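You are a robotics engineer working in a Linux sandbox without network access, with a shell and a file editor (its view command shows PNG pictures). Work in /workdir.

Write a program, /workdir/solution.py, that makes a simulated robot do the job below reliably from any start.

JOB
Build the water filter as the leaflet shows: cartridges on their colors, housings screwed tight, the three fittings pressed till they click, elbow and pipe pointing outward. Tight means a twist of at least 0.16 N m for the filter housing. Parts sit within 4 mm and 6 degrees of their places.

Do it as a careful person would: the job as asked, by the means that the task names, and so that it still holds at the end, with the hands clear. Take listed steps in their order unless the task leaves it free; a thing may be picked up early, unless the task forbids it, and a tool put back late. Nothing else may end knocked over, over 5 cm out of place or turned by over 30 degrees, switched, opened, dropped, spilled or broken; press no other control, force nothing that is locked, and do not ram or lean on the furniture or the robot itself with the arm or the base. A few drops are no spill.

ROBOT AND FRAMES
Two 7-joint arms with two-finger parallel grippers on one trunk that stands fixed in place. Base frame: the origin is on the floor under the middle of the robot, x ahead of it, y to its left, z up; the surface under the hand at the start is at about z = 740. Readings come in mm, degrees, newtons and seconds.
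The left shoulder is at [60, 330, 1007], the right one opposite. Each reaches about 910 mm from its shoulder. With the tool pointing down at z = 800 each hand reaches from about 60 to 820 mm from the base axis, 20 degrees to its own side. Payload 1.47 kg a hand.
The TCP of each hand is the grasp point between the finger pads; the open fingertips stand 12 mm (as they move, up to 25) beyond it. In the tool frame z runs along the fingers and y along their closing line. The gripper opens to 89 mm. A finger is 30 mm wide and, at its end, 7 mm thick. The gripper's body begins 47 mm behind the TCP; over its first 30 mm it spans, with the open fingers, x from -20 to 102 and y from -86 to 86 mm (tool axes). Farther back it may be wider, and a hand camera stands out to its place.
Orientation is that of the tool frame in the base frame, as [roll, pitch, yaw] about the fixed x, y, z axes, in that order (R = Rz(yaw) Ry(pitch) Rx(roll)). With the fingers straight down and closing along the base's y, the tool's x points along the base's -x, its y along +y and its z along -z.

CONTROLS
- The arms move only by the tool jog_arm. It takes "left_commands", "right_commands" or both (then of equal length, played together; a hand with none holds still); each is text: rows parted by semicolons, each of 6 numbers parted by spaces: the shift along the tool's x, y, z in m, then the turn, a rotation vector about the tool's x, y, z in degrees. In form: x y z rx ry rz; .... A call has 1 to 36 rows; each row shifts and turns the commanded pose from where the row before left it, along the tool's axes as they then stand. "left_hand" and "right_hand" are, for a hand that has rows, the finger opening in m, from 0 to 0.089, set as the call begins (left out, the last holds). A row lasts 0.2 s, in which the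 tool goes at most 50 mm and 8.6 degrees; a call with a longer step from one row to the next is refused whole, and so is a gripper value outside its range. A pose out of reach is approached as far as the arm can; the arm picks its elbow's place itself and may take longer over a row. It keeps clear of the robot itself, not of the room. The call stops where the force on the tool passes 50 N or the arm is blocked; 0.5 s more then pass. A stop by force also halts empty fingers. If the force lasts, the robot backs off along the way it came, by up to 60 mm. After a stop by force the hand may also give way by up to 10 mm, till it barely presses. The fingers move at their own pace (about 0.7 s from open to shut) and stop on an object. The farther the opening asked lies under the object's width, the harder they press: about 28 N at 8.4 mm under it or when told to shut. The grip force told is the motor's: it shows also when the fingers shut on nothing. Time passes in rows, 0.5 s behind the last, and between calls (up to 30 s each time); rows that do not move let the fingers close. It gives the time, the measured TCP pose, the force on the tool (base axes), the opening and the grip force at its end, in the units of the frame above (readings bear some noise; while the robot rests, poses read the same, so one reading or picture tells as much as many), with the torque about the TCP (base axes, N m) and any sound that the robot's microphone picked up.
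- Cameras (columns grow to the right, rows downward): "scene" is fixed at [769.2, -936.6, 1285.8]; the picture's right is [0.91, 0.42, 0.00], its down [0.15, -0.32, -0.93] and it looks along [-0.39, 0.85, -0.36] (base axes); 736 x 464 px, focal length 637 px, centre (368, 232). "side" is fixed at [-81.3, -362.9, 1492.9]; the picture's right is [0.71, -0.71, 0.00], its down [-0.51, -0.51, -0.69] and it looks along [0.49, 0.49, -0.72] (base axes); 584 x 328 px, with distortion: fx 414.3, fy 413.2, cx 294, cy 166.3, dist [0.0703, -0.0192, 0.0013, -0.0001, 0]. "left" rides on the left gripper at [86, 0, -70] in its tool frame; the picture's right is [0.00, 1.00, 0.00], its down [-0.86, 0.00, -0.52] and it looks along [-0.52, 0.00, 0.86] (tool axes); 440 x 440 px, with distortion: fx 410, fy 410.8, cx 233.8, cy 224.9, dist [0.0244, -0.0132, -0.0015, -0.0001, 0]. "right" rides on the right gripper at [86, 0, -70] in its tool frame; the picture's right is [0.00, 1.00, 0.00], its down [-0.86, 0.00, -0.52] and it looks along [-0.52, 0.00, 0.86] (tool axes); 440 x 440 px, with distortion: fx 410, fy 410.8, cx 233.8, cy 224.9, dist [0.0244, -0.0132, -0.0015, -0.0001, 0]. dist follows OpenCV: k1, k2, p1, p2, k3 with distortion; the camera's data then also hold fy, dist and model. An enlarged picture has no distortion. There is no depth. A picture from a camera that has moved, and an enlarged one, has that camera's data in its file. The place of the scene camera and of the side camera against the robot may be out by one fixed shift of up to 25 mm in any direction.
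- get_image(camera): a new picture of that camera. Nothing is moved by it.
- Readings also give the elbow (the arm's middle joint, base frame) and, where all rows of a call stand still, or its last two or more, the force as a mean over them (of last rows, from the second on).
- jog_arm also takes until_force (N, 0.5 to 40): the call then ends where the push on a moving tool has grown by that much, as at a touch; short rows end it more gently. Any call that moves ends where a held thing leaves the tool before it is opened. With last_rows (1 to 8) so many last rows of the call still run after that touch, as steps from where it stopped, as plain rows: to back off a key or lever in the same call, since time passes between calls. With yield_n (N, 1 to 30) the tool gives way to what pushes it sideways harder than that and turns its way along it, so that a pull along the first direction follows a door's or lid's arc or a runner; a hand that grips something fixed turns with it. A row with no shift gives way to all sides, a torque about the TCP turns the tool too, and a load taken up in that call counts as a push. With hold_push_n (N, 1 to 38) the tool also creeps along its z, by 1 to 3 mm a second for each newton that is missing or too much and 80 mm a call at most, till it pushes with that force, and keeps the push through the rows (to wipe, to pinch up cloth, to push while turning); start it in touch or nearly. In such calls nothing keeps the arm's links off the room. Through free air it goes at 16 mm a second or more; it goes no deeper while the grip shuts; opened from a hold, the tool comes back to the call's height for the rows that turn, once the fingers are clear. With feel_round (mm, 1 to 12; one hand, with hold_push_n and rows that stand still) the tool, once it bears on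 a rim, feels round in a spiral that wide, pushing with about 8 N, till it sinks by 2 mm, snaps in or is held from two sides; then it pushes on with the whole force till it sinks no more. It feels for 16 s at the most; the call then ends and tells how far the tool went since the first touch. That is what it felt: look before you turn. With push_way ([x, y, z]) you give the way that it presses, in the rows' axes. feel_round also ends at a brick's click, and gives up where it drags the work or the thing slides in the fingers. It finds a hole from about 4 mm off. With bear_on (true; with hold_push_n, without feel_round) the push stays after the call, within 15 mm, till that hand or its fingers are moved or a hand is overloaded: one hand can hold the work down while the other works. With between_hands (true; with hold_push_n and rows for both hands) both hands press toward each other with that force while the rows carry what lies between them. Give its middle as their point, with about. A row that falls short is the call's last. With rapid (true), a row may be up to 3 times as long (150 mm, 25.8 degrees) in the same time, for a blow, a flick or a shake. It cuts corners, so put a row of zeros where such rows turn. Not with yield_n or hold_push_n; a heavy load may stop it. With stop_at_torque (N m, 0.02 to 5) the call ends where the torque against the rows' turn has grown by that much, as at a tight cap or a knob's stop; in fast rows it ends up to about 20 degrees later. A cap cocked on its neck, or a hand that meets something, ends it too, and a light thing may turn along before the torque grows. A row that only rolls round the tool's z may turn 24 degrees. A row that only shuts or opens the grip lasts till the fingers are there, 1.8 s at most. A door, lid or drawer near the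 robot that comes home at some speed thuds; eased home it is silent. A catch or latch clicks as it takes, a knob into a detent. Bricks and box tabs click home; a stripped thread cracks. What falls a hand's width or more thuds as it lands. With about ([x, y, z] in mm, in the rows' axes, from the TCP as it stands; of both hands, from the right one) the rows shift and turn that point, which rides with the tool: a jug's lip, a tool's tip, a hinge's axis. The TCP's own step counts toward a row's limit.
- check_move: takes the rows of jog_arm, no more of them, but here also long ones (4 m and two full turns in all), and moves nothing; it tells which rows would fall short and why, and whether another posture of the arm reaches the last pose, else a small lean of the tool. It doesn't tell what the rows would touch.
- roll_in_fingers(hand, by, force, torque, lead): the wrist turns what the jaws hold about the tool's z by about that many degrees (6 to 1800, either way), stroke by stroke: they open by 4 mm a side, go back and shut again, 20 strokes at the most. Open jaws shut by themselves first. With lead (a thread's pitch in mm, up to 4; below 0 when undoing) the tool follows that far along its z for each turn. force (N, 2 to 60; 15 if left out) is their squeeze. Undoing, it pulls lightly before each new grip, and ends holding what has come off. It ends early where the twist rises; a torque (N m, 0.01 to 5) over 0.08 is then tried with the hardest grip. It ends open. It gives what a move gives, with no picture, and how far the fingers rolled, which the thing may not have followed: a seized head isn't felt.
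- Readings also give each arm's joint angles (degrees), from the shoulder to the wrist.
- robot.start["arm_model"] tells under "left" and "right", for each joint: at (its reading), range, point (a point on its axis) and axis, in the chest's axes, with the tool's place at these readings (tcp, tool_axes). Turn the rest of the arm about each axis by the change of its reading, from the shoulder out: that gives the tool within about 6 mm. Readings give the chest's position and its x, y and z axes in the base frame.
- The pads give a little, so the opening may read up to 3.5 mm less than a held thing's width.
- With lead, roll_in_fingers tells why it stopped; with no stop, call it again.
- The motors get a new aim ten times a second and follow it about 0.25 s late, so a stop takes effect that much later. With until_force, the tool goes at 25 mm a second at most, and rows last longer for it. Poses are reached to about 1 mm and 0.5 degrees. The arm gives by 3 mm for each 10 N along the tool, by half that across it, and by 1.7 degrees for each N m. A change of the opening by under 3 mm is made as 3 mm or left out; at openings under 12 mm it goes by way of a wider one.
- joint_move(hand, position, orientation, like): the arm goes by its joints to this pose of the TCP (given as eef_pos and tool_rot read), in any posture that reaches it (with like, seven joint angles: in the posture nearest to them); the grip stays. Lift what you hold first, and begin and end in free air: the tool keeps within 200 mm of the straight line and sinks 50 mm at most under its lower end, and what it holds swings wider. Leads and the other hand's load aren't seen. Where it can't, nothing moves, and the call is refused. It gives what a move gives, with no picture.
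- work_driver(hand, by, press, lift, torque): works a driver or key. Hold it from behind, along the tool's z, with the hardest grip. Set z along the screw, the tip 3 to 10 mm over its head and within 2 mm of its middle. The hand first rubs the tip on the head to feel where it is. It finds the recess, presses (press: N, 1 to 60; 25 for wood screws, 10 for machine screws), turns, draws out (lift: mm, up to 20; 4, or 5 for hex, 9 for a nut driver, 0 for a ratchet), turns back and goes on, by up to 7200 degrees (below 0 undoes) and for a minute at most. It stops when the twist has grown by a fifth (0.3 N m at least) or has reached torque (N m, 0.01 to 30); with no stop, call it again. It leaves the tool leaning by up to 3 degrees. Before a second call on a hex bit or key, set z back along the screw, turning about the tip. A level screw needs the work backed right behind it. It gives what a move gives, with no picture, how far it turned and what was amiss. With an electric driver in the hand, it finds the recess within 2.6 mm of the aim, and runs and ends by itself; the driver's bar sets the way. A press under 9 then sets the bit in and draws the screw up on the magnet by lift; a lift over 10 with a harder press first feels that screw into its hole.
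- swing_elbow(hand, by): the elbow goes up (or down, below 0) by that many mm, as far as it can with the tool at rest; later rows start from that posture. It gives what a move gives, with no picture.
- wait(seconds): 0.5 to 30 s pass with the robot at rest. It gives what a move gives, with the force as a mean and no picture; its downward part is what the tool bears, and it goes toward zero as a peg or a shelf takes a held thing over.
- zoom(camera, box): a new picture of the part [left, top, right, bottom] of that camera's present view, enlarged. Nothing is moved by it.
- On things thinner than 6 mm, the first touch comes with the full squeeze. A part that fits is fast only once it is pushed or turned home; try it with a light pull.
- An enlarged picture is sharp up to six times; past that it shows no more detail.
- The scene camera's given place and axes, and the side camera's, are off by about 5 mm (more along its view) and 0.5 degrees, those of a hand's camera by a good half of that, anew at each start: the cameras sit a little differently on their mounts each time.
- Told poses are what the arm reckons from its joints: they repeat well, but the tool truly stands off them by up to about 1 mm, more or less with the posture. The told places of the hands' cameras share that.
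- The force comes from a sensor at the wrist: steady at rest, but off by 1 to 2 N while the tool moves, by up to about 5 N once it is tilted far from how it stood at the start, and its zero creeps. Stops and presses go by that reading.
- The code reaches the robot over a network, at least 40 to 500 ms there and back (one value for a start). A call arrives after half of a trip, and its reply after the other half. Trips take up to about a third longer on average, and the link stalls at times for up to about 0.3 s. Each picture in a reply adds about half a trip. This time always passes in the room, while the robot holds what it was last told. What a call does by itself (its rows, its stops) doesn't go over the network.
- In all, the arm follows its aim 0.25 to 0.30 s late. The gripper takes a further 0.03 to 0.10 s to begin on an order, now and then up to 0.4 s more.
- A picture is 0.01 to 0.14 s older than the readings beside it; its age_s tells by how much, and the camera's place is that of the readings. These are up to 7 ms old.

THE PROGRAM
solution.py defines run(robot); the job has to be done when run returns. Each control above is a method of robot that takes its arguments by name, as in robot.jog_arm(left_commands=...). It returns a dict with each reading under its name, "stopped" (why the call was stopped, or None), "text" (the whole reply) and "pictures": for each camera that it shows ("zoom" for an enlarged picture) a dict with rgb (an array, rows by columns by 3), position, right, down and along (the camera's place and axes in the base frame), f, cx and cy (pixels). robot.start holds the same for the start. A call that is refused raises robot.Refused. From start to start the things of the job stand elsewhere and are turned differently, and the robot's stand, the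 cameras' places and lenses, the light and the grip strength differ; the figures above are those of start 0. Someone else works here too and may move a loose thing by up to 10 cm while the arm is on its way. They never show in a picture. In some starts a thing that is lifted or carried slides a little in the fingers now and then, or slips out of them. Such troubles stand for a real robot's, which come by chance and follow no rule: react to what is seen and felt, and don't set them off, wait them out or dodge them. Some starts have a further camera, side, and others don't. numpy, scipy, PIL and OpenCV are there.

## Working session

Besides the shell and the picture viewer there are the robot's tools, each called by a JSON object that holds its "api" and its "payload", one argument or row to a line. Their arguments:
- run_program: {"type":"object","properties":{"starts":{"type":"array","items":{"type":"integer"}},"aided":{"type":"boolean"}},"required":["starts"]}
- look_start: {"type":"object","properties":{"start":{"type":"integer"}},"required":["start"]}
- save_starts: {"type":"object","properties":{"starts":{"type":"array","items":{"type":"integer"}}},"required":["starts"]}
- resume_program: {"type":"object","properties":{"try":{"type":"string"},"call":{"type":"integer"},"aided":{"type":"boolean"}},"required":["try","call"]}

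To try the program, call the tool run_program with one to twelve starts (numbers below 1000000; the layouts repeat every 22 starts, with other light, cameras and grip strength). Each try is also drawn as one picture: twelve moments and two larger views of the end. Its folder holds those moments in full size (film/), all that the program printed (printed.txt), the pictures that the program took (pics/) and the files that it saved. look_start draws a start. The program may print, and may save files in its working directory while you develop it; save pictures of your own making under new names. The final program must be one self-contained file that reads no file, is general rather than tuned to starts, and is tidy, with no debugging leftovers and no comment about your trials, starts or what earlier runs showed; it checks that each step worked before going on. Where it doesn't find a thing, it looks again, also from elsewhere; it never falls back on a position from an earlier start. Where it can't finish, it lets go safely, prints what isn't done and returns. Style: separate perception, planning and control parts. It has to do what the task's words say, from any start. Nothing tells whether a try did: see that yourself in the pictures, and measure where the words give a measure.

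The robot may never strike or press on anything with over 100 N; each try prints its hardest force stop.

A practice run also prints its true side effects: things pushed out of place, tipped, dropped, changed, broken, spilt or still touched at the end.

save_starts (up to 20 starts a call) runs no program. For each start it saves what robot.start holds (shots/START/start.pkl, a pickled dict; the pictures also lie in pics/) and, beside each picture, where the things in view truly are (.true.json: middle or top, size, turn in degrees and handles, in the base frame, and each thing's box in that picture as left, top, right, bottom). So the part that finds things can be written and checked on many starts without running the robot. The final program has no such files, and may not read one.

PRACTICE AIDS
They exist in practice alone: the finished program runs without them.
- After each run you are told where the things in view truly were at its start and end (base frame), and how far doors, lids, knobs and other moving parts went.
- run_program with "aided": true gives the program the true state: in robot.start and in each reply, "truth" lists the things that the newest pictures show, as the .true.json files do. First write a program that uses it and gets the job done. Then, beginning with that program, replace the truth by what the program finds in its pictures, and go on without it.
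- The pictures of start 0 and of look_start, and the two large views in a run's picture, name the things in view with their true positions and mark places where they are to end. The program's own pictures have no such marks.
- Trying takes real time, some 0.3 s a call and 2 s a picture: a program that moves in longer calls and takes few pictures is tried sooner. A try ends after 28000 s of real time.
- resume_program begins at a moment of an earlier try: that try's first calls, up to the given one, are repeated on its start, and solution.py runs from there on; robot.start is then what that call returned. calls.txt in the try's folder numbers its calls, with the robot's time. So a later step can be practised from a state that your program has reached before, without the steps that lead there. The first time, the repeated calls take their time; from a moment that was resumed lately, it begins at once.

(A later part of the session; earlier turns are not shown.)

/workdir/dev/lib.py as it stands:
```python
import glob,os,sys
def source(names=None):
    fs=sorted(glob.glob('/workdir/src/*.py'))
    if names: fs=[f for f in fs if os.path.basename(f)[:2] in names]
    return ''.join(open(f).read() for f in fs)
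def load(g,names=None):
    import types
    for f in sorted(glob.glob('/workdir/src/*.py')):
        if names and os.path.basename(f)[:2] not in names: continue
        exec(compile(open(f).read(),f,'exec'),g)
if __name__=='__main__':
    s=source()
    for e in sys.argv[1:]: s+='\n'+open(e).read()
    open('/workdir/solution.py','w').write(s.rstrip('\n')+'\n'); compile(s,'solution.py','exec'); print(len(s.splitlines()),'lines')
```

```bash
cd /workdir && ls && wc -l src/*.py && python3 dev/lib.py dev/debug.py && wc -l solution.py && cat dev/debug.py
```

```text
dev
pics
runs
shots
solution.py
src
start0
view
    18 src/00_head.py
   287 src/10_geometry.py
   169 src/20_kit.py
   167 src/30_robot_model.py
   213 src/40_vision.py
   412 src/45_finder.py
   594 src/50_planning.py
   205 src/60_control.py
   142 src/65_scout.py
   241 src/70_skills.py
   138 src/80_job.py
  2586 total
2688 lines
2688 solution.py

# ---- development instrumentation (not part of the final program)
import pickle as _pickle, time as _time, traceback as _tb
np.set_printoptions(precision=1, suppress=True, linewidth=200)
SHOTS=[]; STATE={'job':None,'tag':'','n':0,'truth':None,'sum':[],'after':None}; _LOG=open('log.txt','w')
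def _t(): return f"[{STATE['n']}|{STATE['job'].rig.reading.get('time_s',0):.0f}]"
def log(*a): print(_t(),*a,file=_LOG,flush=True)
def note(s): STATE['sum'].append(s)
_call=Rig.call
def _logged_call(self,control,**a):
    try: r=_call(self,control,**a)
    except Refusal as e: log('   REFUSED',str(e)[:150]); note('ref'); raise
    STATE['n']+=1
    if r.get('truth') is not None: STATE['truth']=r['truth']
    hand=a.get('hand') or ('left' if 'left_commands' in a else 'right' if 'right_commands' in a else None)
    if r.get('heard'): note(str(r['heard']))
    if hand and (control!='joint_move' or r.get('stopped') or r.get('heard')):
        arm=self.arms[hand=='right']; opts={k:v for k,v in a.items() if not k.endswith('commands') and k not in('hand','push_way','position','orientation','like')}
        ex={k:v for k,v in r.items() if not k.startswith(('left','right','chest','text','pictures','truth','time','stopped ')) and v is not None}
        log('   .',control[:4],opts,arm.pose[:3,3],'F',arm.force,'M',arm.torque.round(2).tolist(),'o',arm.opening,str(ex)[:330].replace("the force on the tool changed by as much as was asked; the commanded pose now lies ","TOUCH "))
    elif r.get('heard'): log('   heard',r['heard'])
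    if STATE['after']: STATE['after'](self,control,a,r)
    return r
Rig.call=_logged_call
_look=Arm.look
def _logged_look(self,*a):
    v=_look(self,*a); w=STATE['job'].world
    SHOTS.append(dict(n=STATE['n'],tag=STATE['tag'],hand=self.hand,rgb=cv2.imencode('.png',v.rgb)[1],focal=v.focal,centre=v.centre,tool=v.tool,opening=v.opening,correction=self.camera.correction,grey=self.camera.grey,
        world=[(t.kind.name,t.pose,t.mounted) for t in (w.board,w.holder,w.leaflet,w.base,*w.parts)],truth=STATE['truth'],load=self.load and w.parts.index(self.load)))
    return v
Arm.look=_logged_look
def _near(kind,pose):
    tr=[t for t in STATE['truth'] or [] if all(w in t['name'] for w in kind.name.split())]
    if not tr or pose is None: return ''
    m=apply(pose,kind.shape.middle); t=min(tr,key=lambda t:np.linalg.norm(m-t['centre']))
    return f"true{t['centre']} tilt{t.get('tilt')} yaw{t.get('yaw')}"
def _step(a,b,kind):
    if a is None or b is None: return ''
    d=difference(b,a,kind.shape.middle); return f"d{d[:3]} r{np.degrees(d[3:])}"
_track=track
def track(world,thing,views):
    r,p=_track(world,thing,views); log('  track',thing.kind.name,f'{r:.2f}',apply(p,thing.kind.shape.middle),_step(thing.pose,p,thing.kind),_near(thing.kind,p)); return r,p
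_track_mounted=track_mounted
def track_mounted(world,thing,seat,views):
    r,p=_track_mounted(world,thing,seat,views); log('  mounted',thing.kind.name,f'{r:.2f}',apply(p,thing.kind.shape.middle),_step(seat,p,thing.kind),f'head{heading(p[:3,0]):.1f}',_near(thing.kind,p)); return r,p
_detect=detect
def detect(world,thing,views,search):
    t0=_time.process_time(); r,p=_detect(world,thing,views,search); log('  detect',thing.kind.name,f'{r:.2f}',None if p is None else (apply(p,thing.kind.shape.middle),p[2,:3].round(2).tolist()),f'{_time.process_time()-t0:.0f}s'); return r,p
_fit_held=fit_held
def fit_held(kind,pose,view,*a,**k):
    p=_fit_held(kind,pose,view,*a,**k); T=inverse(view.tool); log('  held',kind.name,f'{edge_support(kind.shape,p,[view])[0]:.2f}',apply(p,kind.shape.middle),'in tool',_step(T@pose,T@p,kind),_near(kind,p))
    if mismatch(kind,pose,p)>3: note(f'slid{mismatch(kind,pose,p):.0f}')
    return p
def _wrap(cls,name,describe,short=None):
    f=getattr(cls,name)
    def g(self,*a,**k):
        old=STATE['tag']; STATE['tag']=name; log(name.upper(),describe(*a,**k))
        if short: note(short(*a,**k))
        try: return f(self,*a,**k)
        except Setback as e:
            if not hasattr(e,'told'): log('SETBACK',e); e.told=True; note(f"<<{STATE['n']}:{str(e)[:60]}>>")
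            raise
        finally: STATE['tag']=old
    setattr(cls,name,g)
def _reach(r): return f"{r.arm.hand} tilt{r.grasp.tilt:.0f} w{r.grasp.width:.0f} h{r.grasp.pose[2,3]:.0f} play{r.grasp.play} c{r.cost:.1f} at{r.tool[:3,3]} z{r.tool[:3,2].round(2).tolist()} q{np.degrees(r.joints).round().astype(int)}"
def _to(m): return '' if m.target.entry and not m.target.headings else '~' if m.target.entry else '>S' if m.target.pose[2,2]>.5 else '>L'
_wrap(Hands,'carry',lambda th,m:f"{th.kind.name} {_to(m)} cost {m.cost:.1f}",lambda th,m:f"{th.kind.name[:3]}{_to(m)}{m.pick.arm.hand[0].upper()}{m.pick.grasp.tilt:.0f}")
_wrap(Hands,'approach',lambda th,r,*a,**k:_reach(r))
_wrap(Hands,'place',lambda r,t,*a,**k:_reach(r))
_wrap(Hands,'_lower',lambda a,p,t,search:'',None)
for _n in ('screw','press','align'): _wrap(Hands,_n,lambda th,*a,**k:th.kind.name,lambda th,*a,_n=_n,**k:_n[:3].upper())
_wrap(Hands,'shove',lambda th,r,w:f'{th.kind.name} {w}',lambda *a:'SHOVE'); _wrap(Hands,'put_aside',lambda a:'',lambda a:'ASIDE'); _wrap(Scout,'review',lambda:'',lambda:'REVIEW')
_wrap(Scout,'locate',lambda th,*a,**k:th.kind.name,lambda th,*a,**k:'LOC-'+th.kind.name[:3])
_wrap(Job,'advance',lambda s:s.kind.name); _wrap(Job,'prepare',lambda:'')
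_low=Hands._lower
def _lower(self,arm,pose,target,search):
    ok=_low(self,arm,pose,target,search); m=arm.pose[2,3]-(pose@arm.grasp.pose)[2,3]; log('  lowered',ok,f'missing {m:.1f}')
    if not ok: note(f'miss{m:.0f}')
    return ok
Hands._lower=_lower
_tig=Hands._tighten
def _tighten(self,*a):
    d,t=_tig(self,*a); log('  stroke',f'{d:.0f} {t:.2f}')
    if t>.1: note(f"{STATE['job'].steps[0].part.wound-d:.0f}/{t:.2f}")
    return d,t
Hands._tighten=_tighten
_edge=find_table_edge
def find_table_edge(*a):
    e=_edge(*a); log('edge',round(e)); return e
_colours=socket_colours
def socket_colours(*a):
    c=_colours(*a); log('colours',c)
    if c!=('white','black','orange'): note(str(c))
    return c
def run(robot):
    t0=_time.time(); job=STATE['job']=Job(robot)
    try: job.build()
    except Exception: print(_tb.format_exc()[-1200:])
    finally:
        _pickle.dump(SHOTS,open('shots.pkl','wb')); log('END real',round(_time.time()-t0),'cpu',round(_time.process_time()),'pics',len(SHOTS))
        print(' '.join(STATE['sum']),f'| real {_time.time()-t0:.0f} cpu {_time.process_time():.0f}')
```

{"api": "run_program", "payload": {
  "starts": [82,83,84,85,86,87],
  "aided": true
}}

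```text
start 82: the program ran to its end; ended at 1111 s after 615 calls; force stops 0; side effects: none; picture: runs/020_start82/film.png
truly, at the start (base frame, mm): water filter base middle [502.0, 90.0, 774.0], turned -91.0 degrees; riser tube middle [639.0, -118.0, 786.0], turned -91.0 degrees; white sediment cartridge middle [559.0, 345.0, 792.0], turned 21.0 degrees; riser tube middle [569.0, -116.0, 786.0], turned -91.0 degrees; black carbon cartridge middle [380.0, 156.0, 792.0], turned 99.0 degrees; riser tube middle [499.0, -115.0, 786.0], turned -91.0 degrees; orange mineral cartridge middle [447.0, 486.0, 792.0], turned 17.0 degrees; filter housing middle [628.0, 450.0, 780.0], turned -118.0 degrees; filter housing middle [654.0, 257.0, 780.0], turned -138.0 degrees; filter housing middle [667.0, 84.0, 780.0], turned -173.0 degrees; inlet elbow middle [668.0, 350.0, 762.0], turned -136.0 degrees; red flow knob middle [526.0, -155.0, 764.0], turned 11.0 degrees; outlet pipe middle [437.0, -294.0, 761.0], turned 161.0 degrees; green kit board middle [532.0, 89.0, 757.0], turned -91.0 degrees
truly, at the end (base frame, mm): water filter base middle [502.0, 90.0, 774.0], turned -91.0 degrees; riser tube middle [527.0, 2.0, 802.0], turned -74.0 degrees; white sediment cartridge middle [529.0, 178.0, 824.0], turned 25.0 degrees; riser tube middle [529.0, 89.0, 802.0], turned -41.0 degrees; black carbon cartridge middle [529.0, 89.0, 824.0], turned 72.0 degrees; riser tube middle [530.0, 177.0, 802.0], turned -31.0 degrees; orange mineral cartridge middle [526.0, 1.0, 824.0], turned 16.0 degrees; filter housing middle [527.0, 2.0, 839.0], turned 111.0 degrees; filter housing middle [530.0, 178.0, 839.0], turned 0.0 degrees; filter housing middle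 [528.0, 90.0, 839.0], turned -172.0 degrees; inlet elbow middle [457.0, 217.0, 801.0], turned -91.0 degrees; red flow knob middle [455.0, 91.0, 796.0], turned 40.0 degrees; outlet pipe middle [453.0, -49.0, 850.0], turned -90.0 degrees
Setback: the housing isn't where it was.
The water filter is built.
LOC-pip risL0 risL0 risR0 miss14 whiL0 blaL0 oraL0 houL52 ref miss6 SCR 1074/0.27 houL60 <<271:the housing isn't where it was>> LOC-hou houL52 SCR 1072/0.27 houL52 SCR 1073/0.26 knoL15 miss9 PRE snap elb~L38 ALI ALI PRE snap pip~R70 ALI PRE snap | real 1845 cpu 143

start 83: the program ran to its end; ended at 1294 s after 643 calls; force stops 0; side effects: none; picture: runs/020_start83/film.png
truly, at the start (base frame, mm): water filter base middle [431.0, 156.0, 774.0], turned 177.0 degrees; riser tube middle [495.0, -50.0, 786.0], turned -90.0 degrees; white sediment cartridge middle [259.0, 467.0, 792.0], turned 21.0 degrees; riser tube middle [425.0, -50.0, 786.0], turned -90.0 degrees; black carbon cartridge middle [412.0, 384.0, 792.0], turned 90.0 degrees; riser tube middle [355.0, -50.0, 786.0], turned -90.0 degrees; orange mineral cartridge middle [238.0, 90.0, 792.0], turned -65.0 degrees; filter housing middle [244.0, 381.0, 780.0], turned -129.0 degrees; filter housing middle [437.0, 570.0, 780.0], turned -10.0 degrees; filter housing middle [430.0, -165.0, 780.0], turned -173.0 degrees; inlet elbow middle [341.0, 301.0, 762.0], turned 0.0 degrees; red flow knob middle [525.0, -191.0, 764.0], turned 133.0 degrees; outlet pipe middle [285.0, -210.0, 761.0], turned 57.0 degrees; green kit board middle [385.0, 155.0, 757.0], turned -90.0 degrees; water filter leaflet middle [722.0, 195.0, 873.0], turned -98.0 degrees
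truly, at the end (base frame, mm): water filter base middle [431.0, 156.0, 774.0], turned 177.0 degrees; riser tube middle [518.0, 124.0, 802.0], turned -77.0 degrees; white sediment cartridge middle [518.0, 124.0, 824.0], turned 17.0 degrees; riser tube middle [430.0, 129.0, 802.0], turned -59.0 degrees; black carbon cartridge middle [430.0, 129.0, 824.0], turned 83.0 degrees; riser tube middle [342.0, 134.0, 802.0], turned -57.0 degrees; orange mineral cartridge middle [342.0, 134.0, 824.0], turned -53.0 degrees; filter housing middle [429.0, 130.0, 839.0], turned 116.0 degrees; filter housing middle [342.0, 135.0, 839.0], turned 174.0 degrees; filter housing middle [517.0, 125.0, 839.0], turned -177.0 degrees; inlet elbow middle [560.0, 195.0, 801.0], turned 177.0 degrees; red flow knob middle [434.0, 203.0, 796.0], turned 153.0 degrees; outlet pipe middle [294.0, 211.0, 850.0], turned 177.0 degrees
Setback: the hand met something on its way to the housing.
The water filter is built.
LOC-pip risL0 miss16 risL0 risL0 whiL0 blaL0 miss11 oraL0 houL60 SCR 1073/0.28 houL38 <<271:the hand met something on its way to the housing>> REVIEW houL38 SCR 1070/0.26 houL52 SCR 1068/0.24 knoL15 PRE snap elb>LL90 elb~L70 ALI ALI PRE snap pip~L70 ALI ALI PRE snap | real 2110 cpu 176

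start 84: the program ran to its end; ended at 1519 s after 686 calls; force stops 0; side effects: none; picture: runs/020_start84/film.png
truly, at the start (base frame, mm): water filter base middle [605.0, 149.0, 774.0], turned -70.0 degrees; riser tube middle [644.0, -109.0, 786.0], turned -89.0 degrees; white sediment cartridge middle [749.0, 431.0, 759.0], turned -96.0 degrees; riser tube middle [574.0, -111.0, 786.0], turned -89.0 degrees; black carbon cartridge middle [389.0, 151.0, 792.0], turned 149.0 degrees; riser tube middle [504.0, -112.0, 786.0], turned -89.0 degrees; orange mineral cartridge middle [368.0, 85.0, 792.0], turned 78.0 degrees; filter housing middle [617.0, 491.0, 780.0], turned 70.0 degrees; filter housing middle [418.0, 474.0, 780.0], turned 40.0 degrees; filter housing middle [567.0, -297.0, 780.0], turned -170.0 degrees; inlet elbow middle [378.0, 350.0, 762.0], turned -121.0 degrees; red flow knob middle [431.0, -237.0, 764.0], turned -173.0 degrees; outlet pipe middle [370.0, 34.0, 754.0], turned 22.0 degrees; green kit board middle [530.0, 94.0, 757.0], turned -89.0 degrees
truly, at the end (base frame, mm): water filter base middle [604.0, 149.0, 774.0], turned -70.0 degrees; riser tube middle [628.0, 158.0, 802.0], turned -50.0 degrees; white sediment cartridge middle [599.0, 240.0, 824.0], turned 20.0 degrees; riser tube middle [598.0, 241.0, 802.0], turned -17.0 degrees; black carbon cartridge middle [629.0, 159.0, 824.0], turned 131.0 degrees; riser tube middle [660.0, 75.0, 802.0], turned -38.0 degrees; orange mineral cartridge middle [660.0, 76.0, 824.0], turned 92.0 degrees; filter housing middle [598.0, 241.0, 839.0], turned 27.0 degrees; filter housing middle [629.0, 158.0, 839.0], turned 140.0 degrees; filter housing middle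 [659.0, 76.0, 839.0], turned 146.0 degrees; inlet elbow middle [516.0, 251.0, 801.0], turned -70.0 degrees; red flow knob middle [560.0, 133.0, 796.0], turned 59.0 degrees; outlet pipe middle [609.0, 1.0, 850.0], turned -70.0 degrees
Setback: the knob slipped out of the fingers.
Setback: the pipe isn't where it was.
The water filter is built.
LOC-whi LOC-pip risL0 risL15 miss14 risL0 whiL60 blaL0 oraL0 houL70 miss6 SCR 1071/0.24 houL52 SCR 1071/0.25 houL52 ref SCR 1071/0.24 knoL15 <<422:the knob slipped out of the fingers>> LOC-kno kno>LL135 knoL70 miss10 PRE snap elb~L30 ref ref ref ref miss9 ALI ALI PRE snap pip~L52 slid6 miss14 <<633:the pipe isn't where it was>> LOC-pip ALI PRE snap | real 2691 cpu 218

start 85: the program ran to its end; ended at 1529 s after 697 calls; force stops 0; side effects: none; picture: runs/020_start85/film.png
truly, at the start (base frame, mm): water filter base middle [426.0, 11.0, 774.0], turned -100.0 degrees; riser tube middle [535.0, -195.0, 786.0], turned -92.0 degrees; white sediment cartridge middle [567.0, -82.0, 792.0], turned 169.0 degrees; riser tube middle [465.0, -193.0, 786.0], turned -92.0 degrees; black carbon cartridge middle [448.0, 217.0, 792.0], turned -44.0 degrees; riser tube middle [395.0, -192.0, 786.0], turned -92.0 degrees; orange mineral cartridge middle [561.0, 20.0, 792.0], turned -97.0 degrees; filter housing middle [553.0, 324.0, 780.0], turned -125.0 degrees; filter housing middle [330.0, 244.0, 780.0], turned 169.0 degrees; filter housing middle [538.0, -338.0, 780.0], turned -150.0 degrees; inlet elbow middle [530.0, 403.0, 762.0], turned 43.0 degrees; red flow knob middle [278.0, -83.0, 764.0], turned -52.0 degrees; outlet pipe middle [275.0, -207.0, 754.0], turned 45.0 degrees; green kit board middle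 [431.0, 13.0, 757.0], turned -92.0 degrees; water filter leaflet middle [768.0, 4.0, 873.0], turned -93.0 degrees
truly, at the end (base frame, mm): water filter base middle [426.0, 11.0, 774.0], turned -100.0 degrees; riser tube middle [436.0, -81.0, 802.0], turned -157.0 degrees; white sediment cartridge middle [467.0, 93.0, 824.0], turned 140.0 degrees; riser tube middle [467.0, 93.0, 802.0], turned -132.0 degrees; black carbon cartridge middle [451.0, 6.0, 824.0], turned -55.0 degrees; riser tube middle [451.0, 6.0, 802.0], turned -111.0 degrees; orange mineral cartridge middle [437.0, -81.0, 824.0], turned -117.0 degrees; filter housing middle [451.0, 6.0, 839.0], turned 112.0 degrees; filter housing middle [466.0, 93.0, 839.0], turned 16.0 degrees; filter housing middle [436.0, -80.0, 839.0], turned -93.0 degrees; inlet elbow middle [401.0, 144.0, 801.0], turned -101.0 degrees; red flow knob middle [379.0, 19.0, 796.0], turned 22.0 degrees; outlet pipe middle [355.0, -119.0, 850.0], turned -99.0 degrees
Setback: the housing slipped out of the fingers.
Setback: the left arm was stopped on its way: stopped (left hand): the held thing left the tool; the commanded pose is now the measured one.
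Setback: the pipe doesn't go down to its place.
The water filter is built.
LOC-pip risL0 risL0 risL0 whiL0 blaL0 oraL0 houL52 <<188:the housing slipped out of the fingers>> LOC-hou <<189:the left arm was stopped on its way: stopped (left hand): th>> REVIEW LOC-hou houL52 SCR 1073/0.27 houL52 miss7 SCR 1073/0.26 houR60 SCR 1070/0.24 knoR15 PRE snap elb~L45 miss6 ALI PRE snap pip~R52 miss12 miss10 miss8 <<595:the pipe doesn't go down to its place>> ASIDE slid11 REVIEW pip~R45 ALI PRE snap | real 2567 cpu 155

start 86: the program ran to its end; ended at 1269 s after 627 calls; force stops 0; side effects: none; picture: runs/020_start86/film.png
truly, at the start (base frame, mm): water filter base middle [408.0, 168.0, 774.0], turned -91.0 degrees; riser tube middle [544.0, -40.0, 786.0], turned -91.0 degrees; white sediment cartridge middle [287.0, 249.0, 792.0], turned -1.0 degrees; riser tube middle [474.0, -38.0, 786.0], turned -91.0 degrees; black carbon cartridge middle [327.0, 354.0, 792.0], turned -119.0 degrees; riser tube middle [404.0, -37.0, 786.0], turned -91.0 degrees; orange mineral cartridge middle [486.0, 557.0, 792.0], turned 43.0 degrees; filter housing middle [459.0, 402.0, 780.0], turned 175.0 degrees; filter housing middle [381.0, 497.0, 780.0], turned 32.0 degrees; filter housing middle [421.0, -113.0, 780.0], turned 165.0 degrees; inlet elbow middle [301.0, 166.0, 762.0], turned -90.0 degrees; red flow knob middle [527.0, 143.0, 764.0], turned 106.0 degrees; outlet pipe middle [534.0, -7.0, 761.0], turned -148.0 degrees; green kit board middle [438.0, 168.0, 757.0], turned -91.0 degrees; water filter leaflet middle [767.0, 92.0, 873.0], turned -102.0 degrees
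truly, at the end (base frame, mm): water filter base middle [408.0, 168.0, 774.0], turned -91.0 degrees; riser tube middle [432.0, 79.0, 802.0], turned -43.0 degrees; white sediment cartridge middle [435.0, 256.0, 824.0], turned -27.0 degrees; riser tube middle [434.0, 167.0, 802.0], turned -38.0 degrees; black carbon cartridge middle [433.0, 167.0, 824.0], turned -126.0 degrees; riser tube middle [436.0, 256.0, 802.0], turned -22.0 degrees; orange mineral cartridge middle [432.0, 79.0, 824.0], turned 44.0 degrees; filter housing middle [436.0, 256.0, 839.0], turned 18.0 degrees; filter housing middle [432.0, 80.0, 839.0], turned 125.0 degrees; filter housing middle [434.0, 168.0, 839.0], turned -84.0 degrees; inlet elbow middle [363.0, 296.0, 801.0], turned -92.0 degrees; red flow knob middle [361.0, 169.0, 796.0], turned -17.0 degrees; outlet pipe middle [358.0, 29.0, 850.0], turned -92.0 degrees
Setback: the left arm fell short.
Setback: the left arm has no free way.
the left arm has no free way
the left arm has no free way
the left arm has no free way
the left arm has no free way
the left arm has no free way
Setback: the left arm has no free way.
The water filter is built.
LOC-pip risL0 risL0 risL0 whiL0 blaL0 oraL0 houL60 SCR 1076/0.27 houL60 SCR 1074/0.27 houL52 SCR 1074/0.29 knoL15 PRE snap elb~L52 ref ref ref <<437:the left arm fell short>> elb~L70 <<447:the left arm has no free way>> ASIDE <<447:the left arm has no free way>> <<447:the left arm has no free way>> <<447:the left arm has no free way>> <<447:the left arm has no free way>> <<447:the left arm has no free way>> LOC-elb elb~R70 ref ALI ALI ALI PRE snap pip~L70 ALI PRE <<595:the left arm has no free way>> PRE snap | real 2086 cpu 159

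start 87: the program ran to its end; ended at 1273 s after 624 calls; force stops 0; side effects: none; picture: runs/020_start87/film.png
truly, at the start (base frame, mm): water filter base middle [328.0, -13.0, 774.0], turned -90.0 degrees; riser tube middle [491.0, -184.0, 786.0], turned -89.0 degrees; white sediment cartridge middle [329.0, 204.0, 792.0], turned -38.0 degrees; riser tube middle [421.0, -185.0, 786.0], turned -89.0 degrees; black carbon cartridge middle [538.0, 124.0, 792.0], turned -107.0 degrees; riser tube middle [351.0, -185.0, 786.0], turned -89.0 degrees; orange mineral cartridge middle [217.0, 204.0, 792.0], turned 78.0 degrees; filter housing middle [494.0, 266.0, 780.0], turned -169.0 degrees; filter housing middle [456.0, 423.0, 780.0], turned -107.0 degrees; filter housing middle [470.0, -55.0, 780.0], turned -106.0 degrees; inlet elbow middle [308.0, 384.0, 762.0], turned -7.0 degrees; red flow knob middle [383.0, -231.0, 764.0], turned -63.0 degrees; outlet pipe middle [303.0, -252.0, 761.0], turned -112.0 degrees; green kit board middle [380.0, 20.0, 757.0], turned -89.0 degrees; water filter leaflet middle [725.0, 63.0, 873.0], turned -104.0 degrees
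truly, at the end (base frame, mm): water filter base middle [327.0, -13.0, 774.0], turned -90.0 degrees; riser tube middle [354.0, -101.0, 802.0], turned -41.0 degrees; white sediment cartridge middle [352.0, 75.0, 824.0], turned -55.0 degrees; riser tube middle [353.0, -13.0, 802.0], turned -49.0 degrees; black carbon cartridge middle [354.0, -12.0, 824.0], turned -129.0 degrees; riser tube middle [352.0, 76.0, 802.0], turned -28.0 degrees; orange mineral cartridge middle [354.0, -101.0, 824.0], turned -16.0 degrees; filter housing middle [353.0, -13.0, 839.0], turned 112.0 degrees; filter housing middle [353.0, -101.0, 839.0], turned -86.0 degrees; filter housing middle [353.0, 75.0, 839.0], turned -50.0 degrees; inlet elbow middle [280.0, 113.0, 801.0], turned -90.0 degrees; red flow knob middle [280.0, -13.0, 796.0], turned -99.0 degrees; outlet pipe middle [281.0, -153.0, 850.0], turned -90.0 degrees
Setback: the pipe isn't where it was.
The water filter is built.
risL0 risL0 risL0 whiL0 blaL0 oraL15 hou>LL90 houL70 SCR 1068/0.25 houL60 miss7 SCR 1072/0.25 houL52 ref ref SCR 1073/0.26 knoL15 PRE snap elb~L45 ALI ALI PRE snap pip~R45 ref miss11 ALI PRE <<582:the pipe isn't where it was>> LOC-pip PRE snap | real 2128 cpu 171
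```

```bash
cd /workdir && cat dev/lg.sh dev/lq.sh; bash dev/lg.sh 020_start86 425 460 260
```

```text
#!/bin/bash
# usage: lg.sh run_dir from_call to_call
grep '^\[' runs/$1/log.txt | awk -F'[][|]' -v a=$2 -v b=$3 '$2>=a && $2<=b' | sed -e "s/'stopped': //; s/stopped in row//; s/ (left hand)//; s/ (right hand)//; s/'until_force'/uf/; s/'left_hand'/L/; s/'right_hand'/R/; s/00000000[0-9]*//; s/99999999[0-9]*//; s/  */ /g; s/\[ /[/g" | cut -c1-${4:-230}
#!/bin/bash
# usage: lq.sh run from to [width]   (log without the calls)
bash dev/lg.sh $1 $2 $3 ${4:-170} | grep -v '\] \. \|ADVANCE\|_LOWER\|stroke' | sed -E 's/\.0([],])/\1/g'
[425|897] . jog_ {} [368.1 171. 837. ] F [-3. 4.4 15.9] M [0.06, 0.12, -0.03] o 0.0 {}
[426|898] . jog_ {} [368.5 170.9 836.9] F [-3.6 3.1 17.9] M [0.07, 0.14, -0.02] o 0.0 {}
[427|899] . jog_ {} [368.9 170.9 836.6] F [-3. 3.1 21.7] M [0.06, 0.18, -0.01] o 0.0 {}
[428|901] . jog_ {} [368.3 171. 835.9] F [-6.4 4.5 26.2] M [0.08, 0.25, -0.04] o 0.0 {'heard': 'snap'}
[429|902] . jog_ {} [367.1 172. 836.2] F [1.4 -2.4 4.4] M [-0.04, -0.05, 0.03] o 0.0 {}
[430|903] . jog_ {L: 0.0} [367.1 172. 836.1] F [1.6 -2.3 4.6] M [-0.06, -0.04, 0.03] o 0.0 {}
[431|906] . jog_ {} [346.9 165.5 890. ] F [-0.5 0.2 0.1] M [-0.01, -0.09, 0.0] o 0.0 {}
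[433|907] mounted knob 0.71 [361.1 169.4 796.1] d[-0.8 0.3 -0.5] r[0.1 -0.2 7.7] head-145.3 true[361.0, 169.0, 796.0] tilt0 yaw-17.0
[433|907] ADVANCE knob
[433|907] ADVANCE elbow
[433|907] CARRY elbow ~ cost 5.2
[433|907] APPROACH left tilt52 w47 h30 play7.0 c3.1 at[286.5 165.1 781.5] z[0.62, 0.01, -0.79] q[-28 -59 80 175 -74 -27 -43]
[434|914] REFUSED joint_move was refused: it found no way there; nothing moved
[435|916] REFUSED joint_move was refused: it found no way there; nothing moved
[436|918] REFUSED joint_move was refused: it found no way there; nothing moved
[437|921] . jog_ {} [252.6 151.2 837.9] F [-1.1 -0.3 -0.3] M [0.04, -0.18, 0.05] o 0.0 {}
[437|921] SETBACK the left arm fell short
[437|921] ADVANCE elbow
[437|921] CARRY elbow ~ cost 6.7
[437|921] APPROACH left tilt70 w47 h30 play7.0 c3.8 at[286.4 165.1 780.6] z[0.34, 0.01, -0.94] q[57 -16 -27 172 -74 18 -78]
[440|932] . jog_ {L: 0.061} [265.6 164.4 837.3] F [-0.4 -0.5 0.4] M [0.08, -0.07, 0.05] o 61.1 {}
[442|933] track elbow 0.73 [301.1 165.6 761.4] d[1.7 0.6 0. ] r[0. -0. -1.3] true[301.0, 166.0, 762.0] tilt90 yaw-90.0
[442|933] detect elbow 0.73 (array([301.1, 165.6, 761.4]), [-0.21, -0.98, -0.0]) 1s
[443|936] . jog_ {} [271.4 166.4 827.7] F [-0.9 -0.4 0.4] M [0.06, -0.14, 0.04] o 61.1 {}
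[445|941] . jog_ {uf: 5} [288.9 166.5 780.5] F [-0.5 -0.1 -0.1] M [0.03, -0.1, 0.03] o 61.1 {}
[446|942] . jog_ {L: 0.0} [288.8 166.5 780.6] F [-0.6 -0.2 0. ] M [0.03, -0.11, 0.03] o 46.8 {}
[447|944] . jog_ {} [289. 166.4 825. ] F [-0.5 -0.4 0.4] M [0.07, -0.06, 0.03] o 46.8 {}
[447|944] PLACE left tilt70 w47 h30 play7.0 c1.5 at[356.3 303.2 814.9] z[-0.21, -0.92, -0.34] q[-25 24 -4 134 45 87 -164]
[447|944] SETBACK the left arm has no free way
[447|944] PUT_ASIDE 
[447|944] PLACE left tilt70 w47 h29 play7.0 c2.4 at[287.3 -57.7 781.3] z[0.84, -0.42, -0.35] q[-17 -91 115 157 -8 -25 115]
[447|944] SETBACK the left arm has no free way
[447|944] PLACE left tilt70 w47 h29 play7.0 c1.9 at[527.9 409.3 780.7] z[-0.3, 0.18, -0.94] q[-4 28 0 110 -13 59 -26]
[447|944] SETBACK the left arm has no free way
[447|944] PLACE left tilt70 w47 h29 play7.0 c1.9 at[317.9 -61.4 780.7] z[-0.3, 0.18, -0.94] q[53 29 0 109 9 62 17]
[447|944] SETBACK the left arm has no free way
[447|944] PLACE left tilt70 w47 h29 play7.0 c1.9 at[516. -153.3 780.7] z[-0.3, -0.17, -0.94] q[39 58 3 60 18 70 63]
[447|944] SETBACK the left arm has no free way
[447|944] PLACE left tilt70 w47 h29 play7.0 c1.9 at[427.9 411.4 780.7] z[-0.3, 0.18, -0.94] q[-7 14 1 133 -16 51 -25]
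[447|944] SETBACK the left arm has no free way
[449|950] . jog_ {uf: 4} [287.3 165.9 780.3] F [-1.6 0.1 1.6] M [0.05, -0.09, 0.03] o 46.8 {" 11: TOUCH on the row's line, as far along as the tool got"}
[451|952] . jog_ {L: 0.061} [287.8 166.1 780.3] F [-0.6 -0.3 0.1] M [0.06, -0.1, 0.03] o 60.8 {}
[452|954] . jog_ {} [267.2 166.1 836.7] F [-0.6 0. 0.5] M [0.04, -0.08, 0.02] o 60.8 {}
[452|954] ADVANCE elbow
[452|954] LOCATE elbow
[454|959] . jog_ {L: 0.089} [331.5 184. 1067. ] F [0.8 -0.6 0.8] M [0.14, 0.03, -0.07] o 88.9 {}
[459|964] mounted elbow 0.04 [363.2 296.8 802.2] d[-0.7 0.9 0.2] r[-0.2 -0. -7.6] head81.3 true[300.0, 166.0, 762.0] tilt90 yaw-90.0
[459|964] detect elbow 0.75 (array([300.6, 166.7, 761.4]), [-0.21, -0.98, 0.0]) 2s
[459|964] CARRY elbow ~ cost 7.0
[459|964] APPROACH right tilt70 w47 h30 play7.0 c2.6 at[287.7 166.9 780.6] z[0.34, 0.0, -0.94] q[74 27 -4 116 -32 33 -84]
```

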